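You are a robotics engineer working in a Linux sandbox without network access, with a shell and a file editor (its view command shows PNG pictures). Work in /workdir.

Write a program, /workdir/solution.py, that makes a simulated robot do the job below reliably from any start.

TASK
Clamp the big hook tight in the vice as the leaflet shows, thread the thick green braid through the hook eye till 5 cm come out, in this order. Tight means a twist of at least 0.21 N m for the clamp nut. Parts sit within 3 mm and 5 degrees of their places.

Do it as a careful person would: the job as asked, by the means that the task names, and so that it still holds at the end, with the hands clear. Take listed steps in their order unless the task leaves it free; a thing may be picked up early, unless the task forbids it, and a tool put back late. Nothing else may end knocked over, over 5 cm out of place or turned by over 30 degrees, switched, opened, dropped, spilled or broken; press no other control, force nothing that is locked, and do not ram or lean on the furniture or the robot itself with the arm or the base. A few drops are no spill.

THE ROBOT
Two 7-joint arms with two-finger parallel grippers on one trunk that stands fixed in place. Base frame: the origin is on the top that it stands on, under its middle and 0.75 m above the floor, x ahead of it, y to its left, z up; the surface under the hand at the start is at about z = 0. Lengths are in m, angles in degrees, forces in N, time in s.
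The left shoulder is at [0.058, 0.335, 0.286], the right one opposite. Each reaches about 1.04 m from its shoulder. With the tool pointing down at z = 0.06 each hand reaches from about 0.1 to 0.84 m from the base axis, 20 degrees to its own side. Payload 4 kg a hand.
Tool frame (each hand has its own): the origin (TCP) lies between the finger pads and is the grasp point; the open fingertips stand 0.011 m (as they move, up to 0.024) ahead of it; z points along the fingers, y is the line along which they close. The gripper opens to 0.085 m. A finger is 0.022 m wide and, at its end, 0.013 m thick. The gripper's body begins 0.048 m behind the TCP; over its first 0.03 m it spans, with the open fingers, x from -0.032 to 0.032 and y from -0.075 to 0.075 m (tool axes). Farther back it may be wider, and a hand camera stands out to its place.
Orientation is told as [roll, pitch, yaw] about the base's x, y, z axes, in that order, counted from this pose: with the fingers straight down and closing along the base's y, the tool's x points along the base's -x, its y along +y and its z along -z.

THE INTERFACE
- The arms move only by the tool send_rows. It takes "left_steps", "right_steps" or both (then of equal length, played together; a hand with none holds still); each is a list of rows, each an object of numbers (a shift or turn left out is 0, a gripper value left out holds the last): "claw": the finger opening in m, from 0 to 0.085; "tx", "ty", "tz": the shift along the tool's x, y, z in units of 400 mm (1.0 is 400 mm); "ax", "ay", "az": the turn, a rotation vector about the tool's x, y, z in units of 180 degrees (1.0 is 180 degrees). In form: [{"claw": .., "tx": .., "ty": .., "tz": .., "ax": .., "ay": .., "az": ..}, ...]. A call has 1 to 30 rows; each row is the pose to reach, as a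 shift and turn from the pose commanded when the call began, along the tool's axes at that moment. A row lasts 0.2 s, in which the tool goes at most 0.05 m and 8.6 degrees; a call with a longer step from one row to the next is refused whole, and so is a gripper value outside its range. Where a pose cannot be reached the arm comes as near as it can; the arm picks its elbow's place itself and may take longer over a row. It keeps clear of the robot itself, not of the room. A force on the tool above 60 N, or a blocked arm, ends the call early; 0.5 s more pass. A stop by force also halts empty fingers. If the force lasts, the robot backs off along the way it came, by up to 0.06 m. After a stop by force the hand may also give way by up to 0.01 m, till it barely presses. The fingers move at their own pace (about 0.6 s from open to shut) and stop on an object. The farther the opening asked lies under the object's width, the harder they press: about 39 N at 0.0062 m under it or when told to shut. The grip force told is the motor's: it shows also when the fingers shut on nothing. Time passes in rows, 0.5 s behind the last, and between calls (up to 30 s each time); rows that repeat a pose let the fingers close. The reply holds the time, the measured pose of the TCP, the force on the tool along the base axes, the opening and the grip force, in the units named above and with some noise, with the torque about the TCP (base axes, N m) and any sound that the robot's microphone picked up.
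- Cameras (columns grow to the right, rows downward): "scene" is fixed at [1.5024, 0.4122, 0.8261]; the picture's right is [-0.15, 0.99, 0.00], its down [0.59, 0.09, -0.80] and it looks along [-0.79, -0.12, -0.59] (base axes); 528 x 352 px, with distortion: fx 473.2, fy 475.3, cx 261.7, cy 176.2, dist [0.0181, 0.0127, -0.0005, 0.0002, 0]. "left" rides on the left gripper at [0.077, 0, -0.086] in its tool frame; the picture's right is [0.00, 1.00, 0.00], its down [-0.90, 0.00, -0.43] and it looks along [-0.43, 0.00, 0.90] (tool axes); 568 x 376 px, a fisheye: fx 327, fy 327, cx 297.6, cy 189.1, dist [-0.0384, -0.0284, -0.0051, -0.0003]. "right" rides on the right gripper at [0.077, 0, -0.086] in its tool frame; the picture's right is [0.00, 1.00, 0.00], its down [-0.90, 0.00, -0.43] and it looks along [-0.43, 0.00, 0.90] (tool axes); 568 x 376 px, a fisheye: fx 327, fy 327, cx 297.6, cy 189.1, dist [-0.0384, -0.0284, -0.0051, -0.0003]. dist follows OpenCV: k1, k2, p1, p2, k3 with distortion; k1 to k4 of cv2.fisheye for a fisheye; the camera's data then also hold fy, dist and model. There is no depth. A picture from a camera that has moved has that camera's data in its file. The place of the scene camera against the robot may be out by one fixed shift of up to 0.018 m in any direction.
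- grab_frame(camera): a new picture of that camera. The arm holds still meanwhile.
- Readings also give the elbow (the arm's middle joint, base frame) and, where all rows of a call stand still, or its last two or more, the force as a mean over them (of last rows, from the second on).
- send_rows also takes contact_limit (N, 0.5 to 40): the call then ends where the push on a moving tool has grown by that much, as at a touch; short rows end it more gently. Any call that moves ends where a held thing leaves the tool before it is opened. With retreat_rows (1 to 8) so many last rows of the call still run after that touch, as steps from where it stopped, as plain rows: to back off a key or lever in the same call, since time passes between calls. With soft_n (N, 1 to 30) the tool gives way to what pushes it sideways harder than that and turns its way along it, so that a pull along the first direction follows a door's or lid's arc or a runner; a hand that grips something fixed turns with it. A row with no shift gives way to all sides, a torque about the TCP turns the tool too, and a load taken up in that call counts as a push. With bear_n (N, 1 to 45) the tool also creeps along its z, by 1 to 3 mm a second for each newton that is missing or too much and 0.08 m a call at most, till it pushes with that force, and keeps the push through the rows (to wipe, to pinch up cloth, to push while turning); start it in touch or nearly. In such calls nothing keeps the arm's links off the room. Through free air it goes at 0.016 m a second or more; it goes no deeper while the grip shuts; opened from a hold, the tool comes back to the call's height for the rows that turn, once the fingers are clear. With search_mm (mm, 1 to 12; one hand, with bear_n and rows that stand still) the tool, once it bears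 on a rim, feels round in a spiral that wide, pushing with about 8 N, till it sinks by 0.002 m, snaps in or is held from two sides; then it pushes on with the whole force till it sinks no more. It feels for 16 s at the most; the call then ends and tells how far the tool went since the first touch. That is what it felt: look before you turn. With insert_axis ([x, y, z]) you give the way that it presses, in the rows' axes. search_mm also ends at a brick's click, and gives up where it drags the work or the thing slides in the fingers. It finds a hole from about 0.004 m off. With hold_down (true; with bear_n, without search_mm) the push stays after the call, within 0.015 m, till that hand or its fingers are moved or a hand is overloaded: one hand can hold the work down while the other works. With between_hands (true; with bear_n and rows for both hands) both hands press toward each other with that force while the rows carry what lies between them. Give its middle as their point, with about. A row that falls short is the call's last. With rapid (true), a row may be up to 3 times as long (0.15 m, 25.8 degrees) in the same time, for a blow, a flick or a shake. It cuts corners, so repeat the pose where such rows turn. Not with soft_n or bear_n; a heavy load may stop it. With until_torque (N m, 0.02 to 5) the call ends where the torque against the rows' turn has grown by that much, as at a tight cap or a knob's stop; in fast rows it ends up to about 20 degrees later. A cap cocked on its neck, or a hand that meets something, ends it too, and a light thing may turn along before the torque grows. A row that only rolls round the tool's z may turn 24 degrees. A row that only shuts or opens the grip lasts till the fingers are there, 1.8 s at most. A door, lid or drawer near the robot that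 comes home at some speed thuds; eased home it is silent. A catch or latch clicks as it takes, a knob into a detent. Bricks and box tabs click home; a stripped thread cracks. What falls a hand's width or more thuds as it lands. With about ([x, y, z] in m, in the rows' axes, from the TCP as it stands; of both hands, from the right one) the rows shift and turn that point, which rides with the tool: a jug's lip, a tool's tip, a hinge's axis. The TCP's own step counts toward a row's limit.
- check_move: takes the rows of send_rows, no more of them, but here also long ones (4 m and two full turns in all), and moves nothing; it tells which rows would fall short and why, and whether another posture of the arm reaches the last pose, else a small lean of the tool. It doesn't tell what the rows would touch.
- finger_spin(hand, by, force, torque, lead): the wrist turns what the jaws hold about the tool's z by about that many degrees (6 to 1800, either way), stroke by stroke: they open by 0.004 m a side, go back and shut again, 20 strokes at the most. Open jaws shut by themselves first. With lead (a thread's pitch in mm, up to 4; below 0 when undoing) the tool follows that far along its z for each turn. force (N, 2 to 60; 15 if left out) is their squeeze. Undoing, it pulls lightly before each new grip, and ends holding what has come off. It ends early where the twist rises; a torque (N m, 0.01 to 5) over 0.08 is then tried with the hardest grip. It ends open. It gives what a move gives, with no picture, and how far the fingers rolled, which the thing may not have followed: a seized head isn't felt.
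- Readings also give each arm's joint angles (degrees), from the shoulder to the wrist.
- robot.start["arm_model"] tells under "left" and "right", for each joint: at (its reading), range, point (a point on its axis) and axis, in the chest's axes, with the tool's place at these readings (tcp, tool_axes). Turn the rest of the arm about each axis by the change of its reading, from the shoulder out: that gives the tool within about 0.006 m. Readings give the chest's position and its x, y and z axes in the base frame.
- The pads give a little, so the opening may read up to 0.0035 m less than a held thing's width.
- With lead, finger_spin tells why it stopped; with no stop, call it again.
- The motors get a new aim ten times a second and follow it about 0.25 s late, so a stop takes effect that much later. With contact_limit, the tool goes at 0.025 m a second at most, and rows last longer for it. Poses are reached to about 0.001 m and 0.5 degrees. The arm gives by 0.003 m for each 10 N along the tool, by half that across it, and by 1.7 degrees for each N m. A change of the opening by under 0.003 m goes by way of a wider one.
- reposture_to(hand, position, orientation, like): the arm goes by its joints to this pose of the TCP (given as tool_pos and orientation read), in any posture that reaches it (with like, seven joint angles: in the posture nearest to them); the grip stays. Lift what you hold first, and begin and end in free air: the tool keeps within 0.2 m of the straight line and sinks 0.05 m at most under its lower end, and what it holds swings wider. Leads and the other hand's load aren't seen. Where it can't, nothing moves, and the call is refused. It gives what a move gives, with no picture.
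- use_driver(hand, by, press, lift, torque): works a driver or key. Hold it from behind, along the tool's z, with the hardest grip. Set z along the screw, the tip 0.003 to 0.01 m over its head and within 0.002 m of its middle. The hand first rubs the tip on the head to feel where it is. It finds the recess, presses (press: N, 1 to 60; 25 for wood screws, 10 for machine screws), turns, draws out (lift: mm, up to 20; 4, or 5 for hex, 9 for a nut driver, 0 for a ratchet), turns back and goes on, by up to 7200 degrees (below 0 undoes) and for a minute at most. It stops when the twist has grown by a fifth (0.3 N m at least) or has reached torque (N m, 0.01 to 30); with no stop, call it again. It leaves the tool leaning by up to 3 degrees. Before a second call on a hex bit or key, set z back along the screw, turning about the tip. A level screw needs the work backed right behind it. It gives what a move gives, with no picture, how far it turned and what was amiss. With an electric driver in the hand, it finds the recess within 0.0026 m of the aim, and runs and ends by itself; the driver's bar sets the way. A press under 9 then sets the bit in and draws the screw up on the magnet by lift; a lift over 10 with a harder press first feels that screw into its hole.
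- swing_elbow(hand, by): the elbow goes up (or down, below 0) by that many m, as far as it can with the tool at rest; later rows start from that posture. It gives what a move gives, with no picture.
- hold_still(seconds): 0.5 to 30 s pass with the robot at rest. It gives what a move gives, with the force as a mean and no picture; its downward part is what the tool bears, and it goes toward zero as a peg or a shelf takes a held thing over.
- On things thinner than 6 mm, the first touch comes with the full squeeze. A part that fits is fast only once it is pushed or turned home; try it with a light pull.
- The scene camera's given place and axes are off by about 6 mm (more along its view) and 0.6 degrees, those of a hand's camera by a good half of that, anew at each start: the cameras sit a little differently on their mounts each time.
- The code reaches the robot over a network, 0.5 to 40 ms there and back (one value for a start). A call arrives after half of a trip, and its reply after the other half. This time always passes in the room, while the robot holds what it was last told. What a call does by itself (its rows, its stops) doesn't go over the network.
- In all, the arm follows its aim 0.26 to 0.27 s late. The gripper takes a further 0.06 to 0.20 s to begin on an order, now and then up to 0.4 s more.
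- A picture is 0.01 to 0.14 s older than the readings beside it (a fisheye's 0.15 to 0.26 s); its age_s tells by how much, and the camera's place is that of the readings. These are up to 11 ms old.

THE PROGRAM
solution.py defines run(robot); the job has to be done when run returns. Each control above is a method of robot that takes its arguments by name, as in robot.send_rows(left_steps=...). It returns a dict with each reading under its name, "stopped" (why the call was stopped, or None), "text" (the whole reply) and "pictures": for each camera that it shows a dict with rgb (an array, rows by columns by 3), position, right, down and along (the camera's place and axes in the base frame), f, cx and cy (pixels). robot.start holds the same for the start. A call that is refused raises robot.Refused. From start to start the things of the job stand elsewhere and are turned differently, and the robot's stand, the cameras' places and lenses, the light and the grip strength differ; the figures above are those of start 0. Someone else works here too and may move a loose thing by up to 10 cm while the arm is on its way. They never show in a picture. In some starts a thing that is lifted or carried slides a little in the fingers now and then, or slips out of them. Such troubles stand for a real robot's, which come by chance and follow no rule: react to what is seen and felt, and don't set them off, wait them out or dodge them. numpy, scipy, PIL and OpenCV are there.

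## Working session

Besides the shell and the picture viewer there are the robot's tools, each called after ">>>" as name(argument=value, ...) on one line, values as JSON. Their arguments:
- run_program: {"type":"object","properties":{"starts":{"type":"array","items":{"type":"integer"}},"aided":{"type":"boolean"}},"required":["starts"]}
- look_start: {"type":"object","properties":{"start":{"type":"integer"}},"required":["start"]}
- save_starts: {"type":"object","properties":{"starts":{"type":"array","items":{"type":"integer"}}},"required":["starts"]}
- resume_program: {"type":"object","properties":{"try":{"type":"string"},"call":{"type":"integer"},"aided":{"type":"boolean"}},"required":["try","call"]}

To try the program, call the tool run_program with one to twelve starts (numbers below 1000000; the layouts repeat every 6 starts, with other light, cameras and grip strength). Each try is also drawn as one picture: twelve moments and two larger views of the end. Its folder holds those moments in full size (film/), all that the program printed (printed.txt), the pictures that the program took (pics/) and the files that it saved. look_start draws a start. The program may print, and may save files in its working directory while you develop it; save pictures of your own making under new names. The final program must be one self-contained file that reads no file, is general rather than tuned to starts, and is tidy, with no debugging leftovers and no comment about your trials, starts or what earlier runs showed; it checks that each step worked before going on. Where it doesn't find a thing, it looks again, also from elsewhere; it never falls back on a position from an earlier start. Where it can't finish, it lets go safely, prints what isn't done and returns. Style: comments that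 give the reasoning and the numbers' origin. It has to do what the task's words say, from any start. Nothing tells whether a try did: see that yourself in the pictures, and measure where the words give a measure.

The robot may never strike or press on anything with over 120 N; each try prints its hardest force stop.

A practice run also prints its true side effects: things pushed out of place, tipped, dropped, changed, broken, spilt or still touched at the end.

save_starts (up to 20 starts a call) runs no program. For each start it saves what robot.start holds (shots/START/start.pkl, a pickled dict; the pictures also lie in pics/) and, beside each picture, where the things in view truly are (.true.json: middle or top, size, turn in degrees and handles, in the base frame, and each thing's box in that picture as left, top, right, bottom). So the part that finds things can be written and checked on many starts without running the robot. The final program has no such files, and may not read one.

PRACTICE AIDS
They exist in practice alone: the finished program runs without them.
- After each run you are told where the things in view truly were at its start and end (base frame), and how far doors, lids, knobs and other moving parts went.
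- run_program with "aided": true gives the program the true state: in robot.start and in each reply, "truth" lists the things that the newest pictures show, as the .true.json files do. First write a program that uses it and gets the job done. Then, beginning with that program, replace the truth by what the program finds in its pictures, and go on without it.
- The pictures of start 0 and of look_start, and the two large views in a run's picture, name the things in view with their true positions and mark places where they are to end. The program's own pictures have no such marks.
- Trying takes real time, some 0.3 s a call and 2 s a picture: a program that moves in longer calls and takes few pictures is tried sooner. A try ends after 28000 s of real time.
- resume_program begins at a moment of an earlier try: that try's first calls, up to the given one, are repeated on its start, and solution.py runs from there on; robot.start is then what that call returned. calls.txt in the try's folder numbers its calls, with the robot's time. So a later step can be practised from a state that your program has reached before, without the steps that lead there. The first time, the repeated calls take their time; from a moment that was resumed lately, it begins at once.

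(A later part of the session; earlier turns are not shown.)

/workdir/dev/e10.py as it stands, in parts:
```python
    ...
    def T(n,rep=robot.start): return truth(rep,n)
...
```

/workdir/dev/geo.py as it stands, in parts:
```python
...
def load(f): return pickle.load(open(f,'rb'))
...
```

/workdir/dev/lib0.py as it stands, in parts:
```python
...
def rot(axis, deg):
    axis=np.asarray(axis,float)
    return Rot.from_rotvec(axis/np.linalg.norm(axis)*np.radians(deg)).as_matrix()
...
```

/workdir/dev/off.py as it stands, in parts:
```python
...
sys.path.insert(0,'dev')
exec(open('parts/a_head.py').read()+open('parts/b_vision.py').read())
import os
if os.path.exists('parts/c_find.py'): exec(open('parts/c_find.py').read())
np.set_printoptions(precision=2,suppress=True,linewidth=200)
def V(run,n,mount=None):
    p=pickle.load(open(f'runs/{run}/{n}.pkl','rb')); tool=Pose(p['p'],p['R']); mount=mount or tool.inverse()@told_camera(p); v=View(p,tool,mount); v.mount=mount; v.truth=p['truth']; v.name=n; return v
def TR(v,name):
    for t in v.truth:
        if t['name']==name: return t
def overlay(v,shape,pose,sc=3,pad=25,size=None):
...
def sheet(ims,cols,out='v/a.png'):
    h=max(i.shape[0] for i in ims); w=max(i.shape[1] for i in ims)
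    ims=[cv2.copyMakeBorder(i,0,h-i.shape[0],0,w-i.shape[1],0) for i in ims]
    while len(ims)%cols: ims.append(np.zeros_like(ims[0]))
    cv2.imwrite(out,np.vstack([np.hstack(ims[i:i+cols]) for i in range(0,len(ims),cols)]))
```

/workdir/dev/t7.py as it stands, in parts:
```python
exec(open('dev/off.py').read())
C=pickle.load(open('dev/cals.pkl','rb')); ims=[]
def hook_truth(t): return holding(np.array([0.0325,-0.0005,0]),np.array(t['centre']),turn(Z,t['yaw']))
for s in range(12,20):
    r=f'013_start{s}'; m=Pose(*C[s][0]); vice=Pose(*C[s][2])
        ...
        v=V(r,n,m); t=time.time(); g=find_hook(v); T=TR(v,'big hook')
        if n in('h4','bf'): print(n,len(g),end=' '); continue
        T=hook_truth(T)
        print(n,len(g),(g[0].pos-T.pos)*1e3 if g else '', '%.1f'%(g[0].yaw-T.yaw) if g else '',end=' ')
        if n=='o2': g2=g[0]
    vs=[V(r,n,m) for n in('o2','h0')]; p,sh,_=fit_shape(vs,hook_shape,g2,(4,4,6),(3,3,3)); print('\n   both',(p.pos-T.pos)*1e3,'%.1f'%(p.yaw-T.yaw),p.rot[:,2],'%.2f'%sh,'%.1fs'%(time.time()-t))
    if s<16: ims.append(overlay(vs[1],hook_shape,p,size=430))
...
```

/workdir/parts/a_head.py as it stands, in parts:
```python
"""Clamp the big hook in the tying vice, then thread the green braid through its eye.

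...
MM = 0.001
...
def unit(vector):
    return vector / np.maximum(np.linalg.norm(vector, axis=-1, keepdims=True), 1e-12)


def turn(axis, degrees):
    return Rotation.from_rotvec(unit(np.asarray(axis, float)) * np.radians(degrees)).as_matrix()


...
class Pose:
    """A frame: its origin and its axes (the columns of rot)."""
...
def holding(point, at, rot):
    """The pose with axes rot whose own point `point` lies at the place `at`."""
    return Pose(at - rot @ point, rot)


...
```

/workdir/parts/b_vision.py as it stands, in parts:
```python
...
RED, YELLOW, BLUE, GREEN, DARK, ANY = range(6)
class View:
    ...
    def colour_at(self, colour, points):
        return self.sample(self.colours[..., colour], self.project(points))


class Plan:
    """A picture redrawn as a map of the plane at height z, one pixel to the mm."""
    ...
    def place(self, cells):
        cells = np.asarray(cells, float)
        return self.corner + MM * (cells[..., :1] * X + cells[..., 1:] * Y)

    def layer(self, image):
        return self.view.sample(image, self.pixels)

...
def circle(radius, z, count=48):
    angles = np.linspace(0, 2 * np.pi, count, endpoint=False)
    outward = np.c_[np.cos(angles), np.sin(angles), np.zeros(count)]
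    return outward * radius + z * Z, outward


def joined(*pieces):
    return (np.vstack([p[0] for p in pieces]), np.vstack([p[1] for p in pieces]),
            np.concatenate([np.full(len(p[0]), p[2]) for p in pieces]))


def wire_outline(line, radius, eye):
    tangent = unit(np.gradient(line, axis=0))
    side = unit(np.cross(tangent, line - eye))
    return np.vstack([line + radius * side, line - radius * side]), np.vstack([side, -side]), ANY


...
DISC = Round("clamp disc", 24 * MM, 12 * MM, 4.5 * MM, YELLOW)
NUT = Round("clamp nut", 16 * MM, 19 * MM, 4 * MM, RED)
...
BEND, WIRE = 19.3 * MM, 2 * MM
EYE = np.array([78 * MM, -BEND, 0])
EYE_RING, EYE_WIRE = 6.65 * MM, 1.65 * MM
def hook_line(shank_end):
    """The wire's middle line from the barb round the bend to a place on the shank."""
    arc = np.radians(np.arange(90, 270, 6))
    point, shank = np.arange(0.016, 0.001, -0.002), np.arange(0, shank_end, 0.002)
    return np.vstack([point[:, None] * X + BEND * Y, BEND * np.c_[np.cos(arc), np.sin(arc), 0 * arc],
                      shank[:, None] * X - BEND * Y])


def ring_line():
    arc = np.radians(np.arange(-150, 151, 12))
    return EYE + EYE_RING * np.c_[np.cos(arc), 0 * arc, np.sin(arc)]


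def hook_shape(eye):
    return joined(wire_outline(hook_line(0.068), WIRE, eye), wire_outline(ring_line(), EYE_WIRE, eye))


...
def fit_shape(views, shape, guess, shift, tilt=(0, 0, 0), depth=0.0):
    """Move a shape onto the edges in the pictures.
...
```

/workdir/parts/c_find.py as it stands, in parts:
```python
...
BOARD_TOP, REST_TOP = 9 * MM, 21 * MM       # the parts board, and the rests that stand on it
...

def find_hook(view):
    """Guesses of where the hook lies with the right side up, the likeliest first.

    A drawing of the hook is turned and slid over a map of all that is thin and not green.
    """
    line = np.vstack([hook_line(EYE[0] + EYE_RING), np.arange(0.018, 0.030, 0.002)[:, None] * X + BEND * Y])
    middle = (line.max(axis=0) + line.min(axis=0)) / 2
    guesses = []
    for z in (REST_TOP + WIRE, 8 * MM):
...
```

View /workdir/v/a.png

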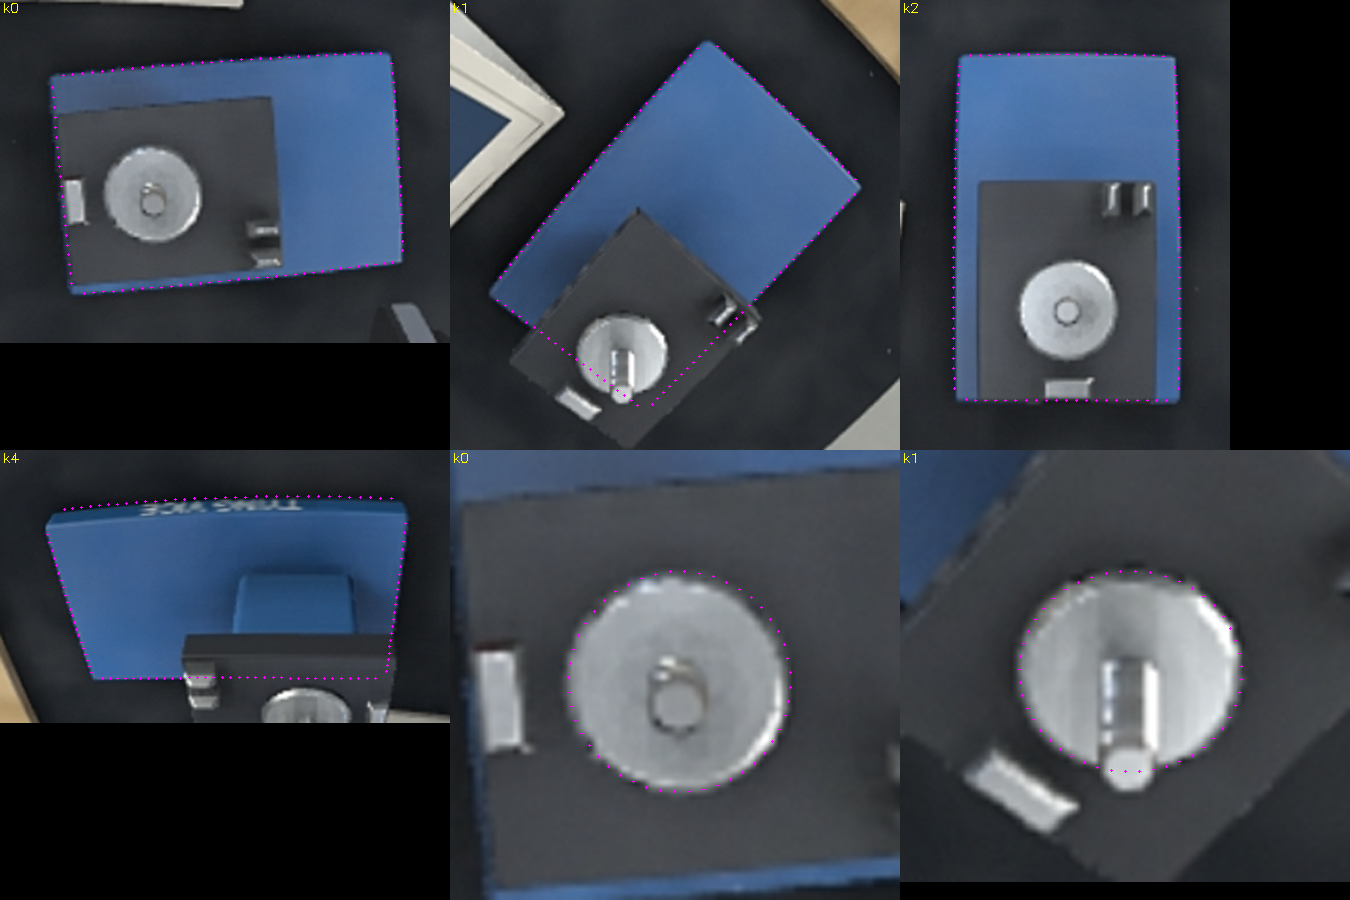

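```bash
cd /workdir; sed -i "s/        if n in('h4','bf'): print(n,len(g),end=' '); continue/        if n in('h4','bf'): print(n,[(round(a,2),round(b,2)) for a,b in DBG],end=' '); DBG.clear(); continue/; s/        T=hook_truth(T)/        T=TH=hook_truth(T); print([(round(a,2),round(b,2)) for a,b in DBG[::2]],end=' '); DBG.clear()/; s/(p.pos-T.pos)\*1e3,'%.1f'%(p.yaw-T.yaw)/(p.pos-TH.pos)*1e3,'%.1f'%(p.yaw-TH.yaw)/; s/^C=pickle/DBG=[]; exec(open('parts\/c_find.py').read().replace('for _, yaw, cell in sorted','for sc, yaw, cell in sorted').replace('            if share > 0.4:','            DBG.append((sc,share))\\\\n            if share > 0.4:'))\nC=pickle/; s/range(12,20)/(12,14,16,17)/; s/if s<16/if s<15/" dev/t7.py; python dev/t7.py
```

```text
12 vice (array([467.54, 146.94,  -0.  ]), 45.5) 0.4s [(0.13, 0.32), (0.14, 0.41)] o0 2 [ 63.76 152.66 -15.31] -164.2 [(0.21, 0.83), (0.21, 0.82)] o1 4 [ 1.65  0.49 -3.58] -0.2 [(0.16, 0.7), (0.15, 0.61)] o2 2 [ 1.62  0.03 -0.8 ] -0.2 [(0.22, 0.67), (0.17, 0.55)] h0 2 [ 0.47  2.1  -2.85] -0.7 h4 [(0.15, 0.36), (0.14, 0.23), (0.16, 0.55), (0.13, 0.36)] bf [(0.2, 0.54), (0.17, 0.34), (0.2, 0.41), (0.18, 0.48)] 
   both [ 0.94 -0.27  1.18] 0.9 [0.02 0.02 1.  ] 0.55 3.8s
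   clamp disc o0 1 [ 1.46 -1.51 -3.17] o2 1 [ 3.9   0.26 -5.92] df 1 [ 0.21 -0.17 -7.55] d0 1 [-0.3  -0.7  -2.59] both [ 0.53 -0.68 -1.42] 0.77
   clamp nut o0 1 [ 0.56 -0.48 -1.9 ] o2 1 [ 2.31 -0.32 -2.56] nf 1 [ 1.25  0.85 -6.68] n0 1 [-2.48 -0.46 -5.06] both [-0.02 -0.27 -0.42] 0.73
14 vice (array([465.48, 142.8 ,   0.  ]), 45.0) 0.5s [(0.17, 0.35), (0.18, 0.33)] o0 2 [-34.45 102.98  -0.6 ] 13.4 [(0.13, 0.36), (0.13, 0.39)] o1 1 [  2.15  -2.27 -13.45] 0.9 [(0.19, 0.73), (0.19, 0.76)] o2 4 [ 3.42 -0.04 -7.6 ] -0.5 [(0.22, 0.68), (0.19, 0.61)] h0 4 [ 0.15  0.62 -2.75] -0.1 h4 [(0.16, 0.47), (0.16, 0.35), (0.17, 0.54), (0.17, 0.47)] bf [(0.19, 0.43), (0.18, 0.42), (0.18, 0.45), (0.18, 0.35)] 
   both [0.71 0.66 0.4 ] 0.3 [0.02 0.04 1.  ] 0.70 2.7s
   clamp disc o0 1 [ 4.55 -1.3  -8.66] o2 1 [ 4.86  2.54 -7.94] df 1 [ 0.46  0.92 -3.03] d0 1 [-0.44  0.28 -2.16] both [ 0.34  0.47 -1.03] 0.79
   clamp nut o0 1 [ 1.35 -0.25 -4.54] o2 1 [ 2.87  1.9  -5.03] nf 1 [  1.96   3.49 -13.04] n0 1 [-1.64 -0.29 -3.8 ] both [-0.24 -0.12 -0.9 ] 0.66
16 vice (array([471.8 , 143.65,   0.  ]), 45.8) 0.4s [(0.14, 0.66), (0.13, 0.62)] o0 3 [ 2.21  0.16 -1.35] -0.6 [(0.2, 0.83), (0.2, 0.8)] o1 2 [ 1.29  0.34 -4.95] -0.4 [(0.13, 0.32), (0.13, 0.26)] o2 0   Traceback (most recent call last):
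  File "/workdir/dev/t7.py", line 13, in <module>
    if n=='o2': g2=g[0]
                   ~^^^
IndexError: list index out of range
```

View /workdir/v/a.png

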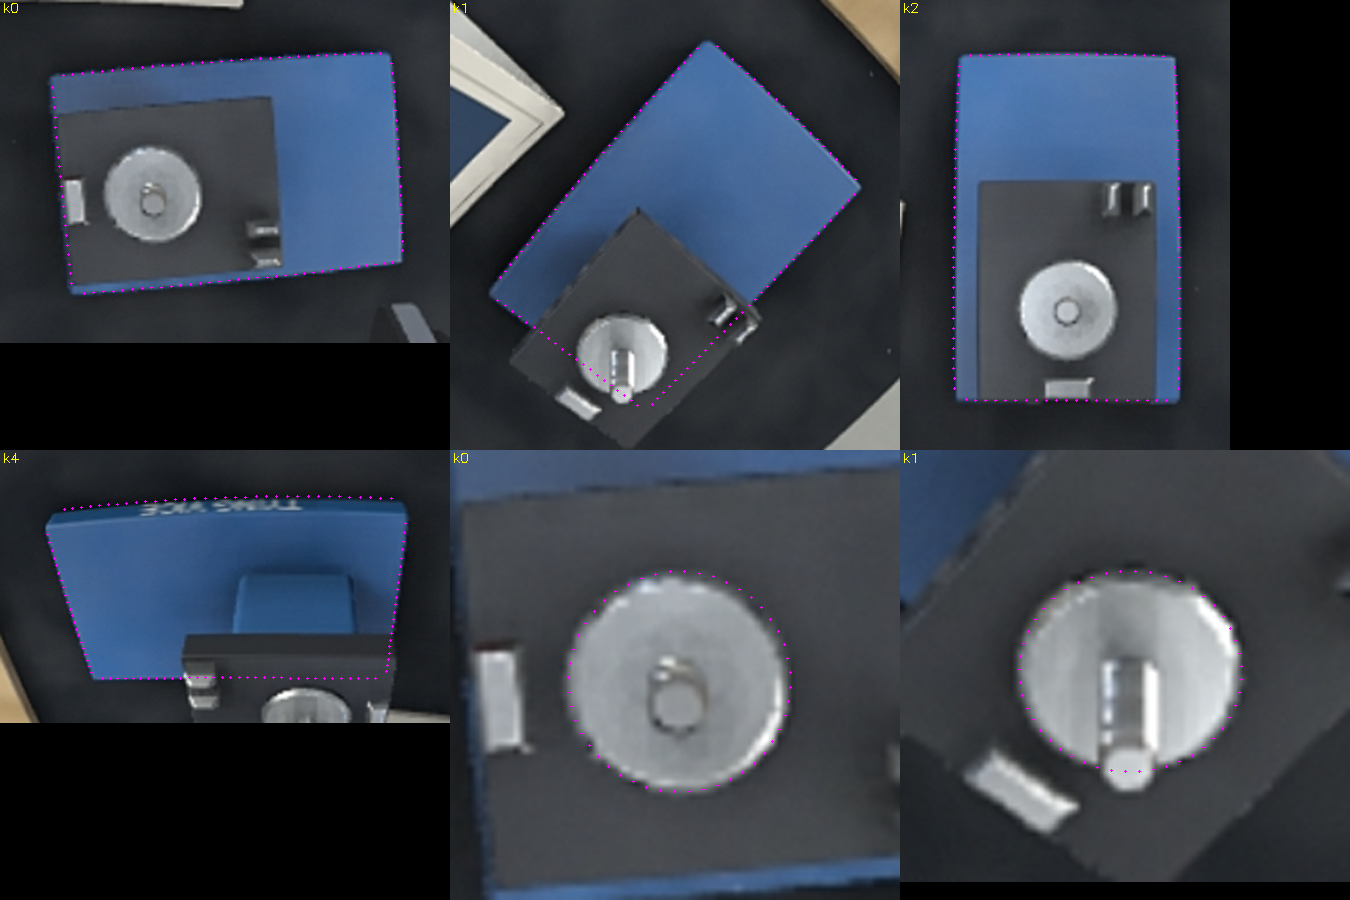

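```bash
cd /workdir; cat > dev/t8.py <<'E'
exec(open('dev/off.py').read())
C=pickle.load(open('dev/cals.pkl','rb')); ims=[]
for s,n in ((12,'o2'),(14,'o2'),(16,'o2'),(14,'o0')):
    r=f'013_start{s}'; m=Pose(*C[s][0]); v=V(r,n,m); pl=Plan(v,0.023,0.17)
    flat=pl.layer(v.rgb); around=cv2.medianBlur(flat,13).astype(np.float32)
    thin=np.tanh(np.abs(flat-around).sum(2)/(around.sum(2)+60)/0.2)
    warm=lambda a:np.log((a[...,0]+8.)/(a[...,2]+8.))
    f2=np.clip((warm(around)-warm(flat))/0.25,0,1)*(pl.layer(v.colours[...,GREEN])<0.05)
    g=lambda a:np.dstack([np.clip(a*255,0,255).astype(np.uint8)]*3)
    ims+=[flat[:,:,::-1],g(thin),g(f2)]
sheet(ims,3)
E
python dev/t8.py
```

```text
(no output)
```

View /workdir/v/a.png

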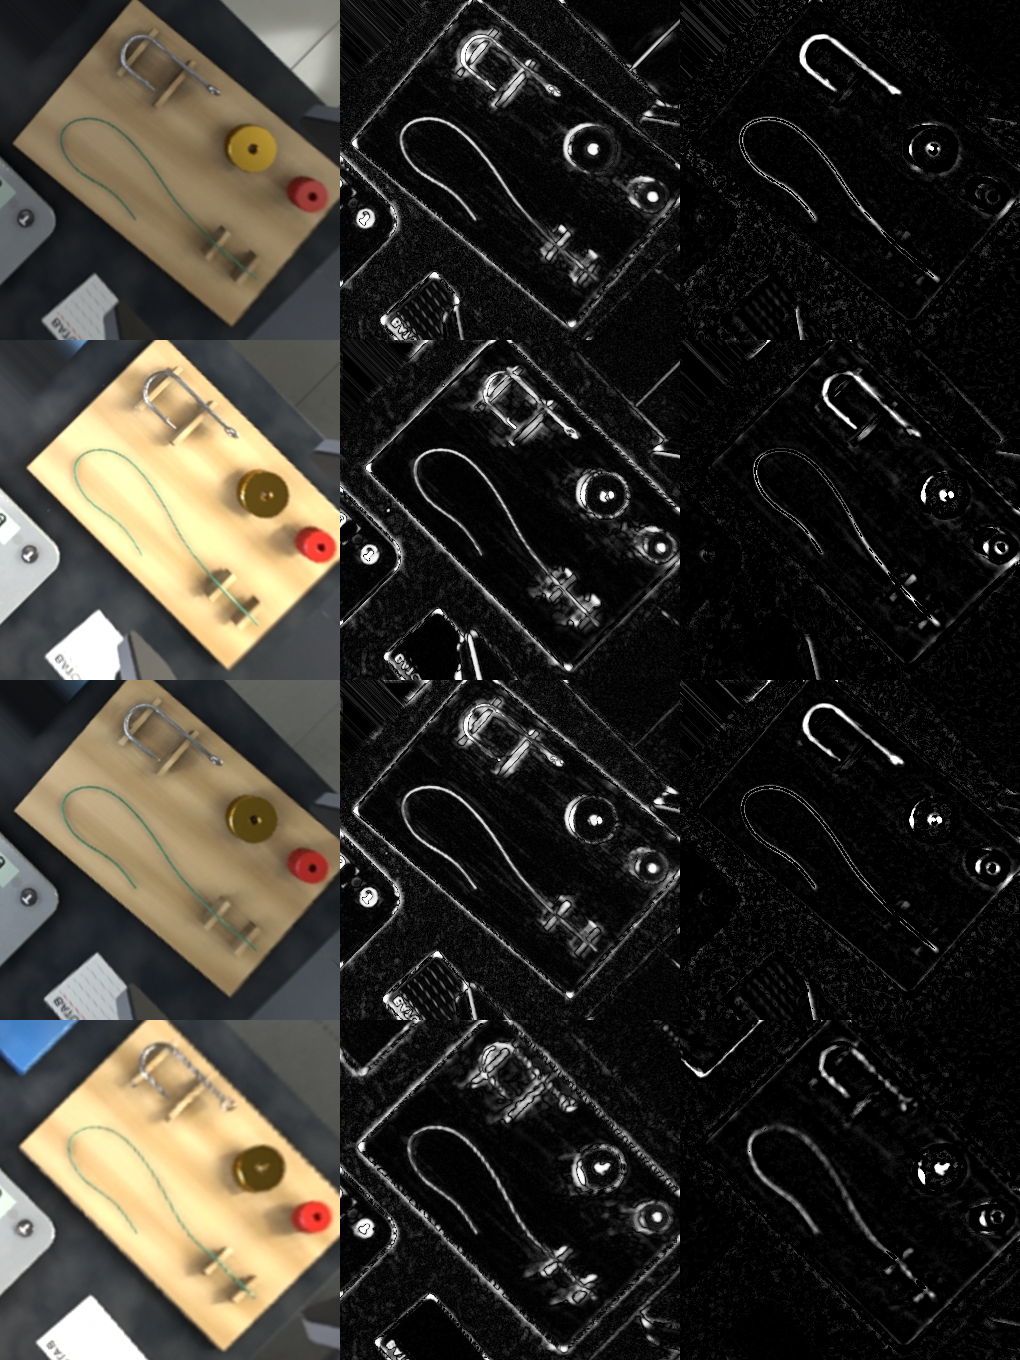

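```bash
cd /workdir; python - <<'E'
s=open('parts/b_vision.py').read()
s=s.replace('''def wire_outline(line, radius, eye):
    tangent = unit(np.gradient(line, axis=0))
    side = unit(np.cross(tangent, line - eye))
    return np.vstack([line + radius * side, line - radius * side]), np.vstack([side, -side]), ANY
''','''def wire_outline(line, radius, eye, colour=ANY):
    tangent = unit(np.gradient(line, axis=0))
    side = unit(np.cross(tangent, line - eye))
    return np.vstack([line + radius * side, line - radius * side]), np.vstack([side, -side]), colour
''')
s=s.replace('''def hook_shape(eye):
    return joined(wire_outline(hook_line(0.068), WIRE, eye), wire_outline(ring_line(), EYE_WIRE, eye))
''','''def hook_shape(eye, colour=ANY):
    return joined(wire_outline(hook_line(0.068), WIRE, eye, colour), wire_outline(ring_line(), EYE_WIRE, eye, colour))


def hook_on_wood_shape(eye):
    """Steel is bluer than wood, which tells its edges from those of rests and shadows."""
    return hook_shape(eye, BLUE)
''')
open('parts/b_vision.py','w').write(s)
s=open('parts/c_find.py').read()
a=s.index("def find_hook(view):")
s=s[:a]+'''def steel_map(plan):
    """Where a thin thing is greyer than the wood or paint round it, or lighter than the table."""
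    flat = plan.layer(plan.view.rgb)
    here, around = np.log(flat + 8.0), np.log(cv2.medianBlur(flat, 15) + 8.0)
    tint_here, tint_around = np.abs(here[..., 0] - here[..., 2]), np.abs(around[..., 0] - around[..., 2])
    greyer = (tint_around - tint_here) / 0.25
    lighter = (here - around).min(axis=2) / 0.6 * (tint_around < 0.25) * (tint_here < 0.25)
    braid = cv2.dilate((plan.layer(plan.view.colours[..., GREEN]) > 0.08).astype(np.uint8), np.ones((5, 5)))
    return (np.clip(np.maximum(greyer, lighter), 0, 1) * plan.seen * (braid == 0)).astype(np.float32)


def lying_hook_shape(view, pose):
    return hook_on_wood_shape if np.median(view.colour_at(BLUE, pose(circle(0.03, 0)[0]))) < -0.2 else hook_shape


def find_hook(view):
    """Guesses of where the hook lies with the right side up, the likeliest first.

    A drawing of the hook is turned and slid over the steel map, at the height of the rests
    and at that of a hook that has fallen.
    """
    line = np.vstack([hook_line(EYE[0] + EYE_RING), np.arange(0.018, 0.028, 0.002)[:, None] * X + BEND * Y])
    middle = (line.max(axis=0) + line.min(axis=0)) / 2
    guesses = []
    for z in (REST_TOP + WIRE, 8 * MM):
        plan = Plan(view, z, 0.22)
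        steel = steel_map(plan)
        matches = []
        for yaw in range(0, 360, 4):
            drawing = np.zeros((135, 135), np.float32)
            for cell in np.rint((line - middle) @ turn(Z, yaw).T / MM + 67).astype(int):
                drawing[cell[1], cell[0]] += 1 / len(line)
            drawing = cv2.GaussianBlur(drawing, (0, 0), 1.2) - cv2.GaussianBlur(drawing, (0, 0), 5)
            _, score, _, cell = cv2.minMaxLoc(cv2.filter2D(steel, -1, drawing))
            matches.append((score, yaw, cell))
        score, yaw, cell = max(matches)
        guess = holding(middle, plan.place(cell), turn(Z, yaw))
        pose, share, _ = fit_shape([view], lying_hook_shape(view, guess), guess, (4, 4, 6), (0, 3, 4))
        #DBG
        if score > 0.22 and share > 0.45:
            guesses.append((score, pose))
    return [pose for _, pose in sorted(guesses, key=lambda g: -g[0])]


'''
open('parts/c_find.py','w').write(s)
E
cat > dev/t7.py <<'E'
exec(open('dev/off.py').read())
DBG=[]; exec(open('parts/c_find.py').read().replace('#DBG','DBG.append("%.2f/%.2f"%(score,share))'))
C=pickle.load(open('dev/cals.pkl','rb')); ims=[]
def hook_truth(t): return holding(np.array([0.0325,-0.0005,0]),np.array(t['centre']),turn(Z,t['yaw']))
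for s in range(12,20):
    r=f'013_start{s}'; m=Pose(*C[s][0]); vice=Pose(*C[s][2]); TH=hook_truth(TR(V(r,'o2'),'big hook'))
    print(s,end=' ')
    for n in ('o0','o1','o2','h0','h4','bf','df'):
        v=V(r,n,m); DBG.clear(); g=find_hook(v)
        print(n,*DBG,'%.0f'%(np.linalg.norm(g[0].pos-TH.pos)*1e3) if g else '-',end=' | ')
    vs=[V(r,n,m) for n in('o2','h0')]; p,sh,_=fit_shape(vs,hook_on_wood_shape,TH,(4,4,6),(3,3,3)); print('\n   both',(p.pos-TH.pos)*1e3,'%.1f'%(p.yaw-TH.yaw),p.rot[:,2],'%.2f'%sh,end=' ')
    if s in(12,14): ims.append(overlay(vs[1],hook_shape,p,size=600))
    for part,ns in ((DISC,('o2','df','d0')),(NUT,('o2','nf','n0'))):
        vs=[V(r,n,m) for n in ns]; T=np.array(TR(vs[1],part.name)['centre']); T[2]=0.009
        p,sh,_=fit_shape(vs,part,Pose(T),(4,4,6)); print(part.name,(p.pos-T)*1e3,'%.2f'%sh,end=' ')
        if s in(12,14): ims.append(overlay(vs[2],part,p,size=400,pad=10))
    print()
sheet(ims,3)
E
python dev/t7.py
```

```text
12 o0 0.35/0.76 0.33/0.80 3 | o1 0.49/0.85 0.49/0.85 8 | o2 0.50/0.80 0.48/0.74 2 | h0 0.51/0.77 0.40/0.68 3 | h4 0.22/0.56 0.22/0.66 194 | bf 0.15/0.33 0.15/0.38 - | df 0.08/0.30 0.08/0.27 - | 
   both [0.96 0.14 2.28] 0.7 [ 0. -0.  1.] 0.63 clamp disc [ 0.75 -0.7  -1.08] 0.78 clamp nut [ 0.04 -0.35 -0.32] 0.69 
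13 o0 0.30/0.79 0.30/0.77 3 | o1 0.43/0.84 0.43/0.85 4 | o2 0.47/0.73 0.47/0.68 3 | h0 0.51/0.75 0.40/0.76 2 | h4 0.22/0.47 0.22/0.48 209 | bf 0.11/0.29 0.12/0.33 - | df 0.15/0.34 0.17/0.07 - | 
   both [0.84 0.91 2.1 ] -0.0 [-0.03  0.    1.  ] 0.65 clamp disc [ 0.71 -0.1  -0.2 ] 0.82 clamp nut [ 0.35 -0.27  0.15] 0.68 
14 o0 0.24/0.68 0.25/0.69 15 | o1 0.35/0.71 0.38/0.74 8 | o2 0.41/0.78 0.41/0.76 4 | h0 0.48/0.76 0.41/0.70 3 | h4 0.17/0.35 0.17/0.48 - | bf 0.15/0.35 0.14/0.09 - | df 0.17/0.08 0.16/0.09 - | 
   both [0.66 0.72 0.19] 0.1 [-0.01  0.02  1.  ] 0.66 clamp disc [ 0.22  0.47 -1.27] 0.78 clamp nut [-0.31 -0.12 -1.13] 0.66 
15 o0 0.39/0.78 0.38/0.79 4 | o1 0.50/0.85 0.50/0.88 4 | o2 0.46/0.76 0.45/0.73 3 | h0 0.53/0.64 0.41/0.65 3 | h4 0.22/0.55 0.22/0.69 181 | bf 0.19/0.46 0.19/0.39 - | df 0.14/0.52 0.14/0.52 - | 
   both [0.96 0.94 2.06] 0.1 [-0.02  0.03  1.  ] 0.63 clamp disc [ 0.09 -0.13 -0.96] 0.81 clamp nut [ 0.4  -0.19 -0.66] 0.76 
16 o0 0.35/0.84 0.35/0.83 5 | o1 0.47/0.83 0.48/0.86 10 | o2 0.45/0.74 0.45/0.71 2 | h0 0.48/0.75 0.40/0.74 3 | h4 0.21/0.63 0.20/0.46 - | bf 0.12/0.32 0.10/0.30 - | df 0.23/0.37 0.22/0.34 - | 
   both [1.55 0.9  1.77] 0.2 [-0.03  0.04  1.  ] 0.64 clamp disc [-0.04  0.26 -1.14] 0.87 clamp nut [-0.12 -0.02 -1.07] 0.70 
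17 o0 0.23/0.65 0.23/0.66 16 | o1 0.41/0.76 0.40/0.75 3 | o2 0.42/0.80 0.40/0.80 4 | h0 0.50/0.77 0.41/0.72 2 | h4 0.20/0.69 0.20/0.70 - | bf 0.15/0.48 0.14/0.29 - | df 0.14/0.39 0.11/0.08 - | 
   both [1.22 1.4  1.99] 0.4 [0.   0.04 1.  ] 0.72 clamp disc [-0.11 -0.31  0.08] 0.86 clamp nut [-0.53 -0.35 -0.27] 0.70 
18 o0 0.32/0.71 0.30/0.74 5 | o1 0.46/0.84 0.46/0.85 4 | o2 0.45/0.81 0.45/0.78 1 | h0 0.51/0.78 0.42/0.67 2 | h4 0.23/0.55 0.23/0.61 196 | bf 0.13/0.46 0.14/0.45 - | df 0.15/0.39 0.16/0.41 - | 
   both [1.07 0.6  2.28] -0.0 [-0.02  0.01  1.  ] 0.64 clamp disc [ 0.3  -0.59 -0.92] 0.84 clamp nut [-0.15 -0.46 -0.5 ] 0.70 
19 o0 0.31/0.76 0.31/0.77 3 | o1 0.47/0.84 0.48/0.87 9 | o2 0.48/0.77 0.48/0.78 5 | h0 0.54/0.80 0.45/0.69 3 | h4 0.21/0.65 0.21/0.65 - | bf 0.13/0.45 0.12/0.39 - | df 0.13/0.36 0.13/0.09 - | 
   both [1.18 1.2  1.46] 0.2 [-0.01  0.03  1.  ] 0.64 clamp disc [ 0.49  0.11 -0.96] 0.89 clamp nut [ 0.18 -0.12 -0.93] 0.72 
```

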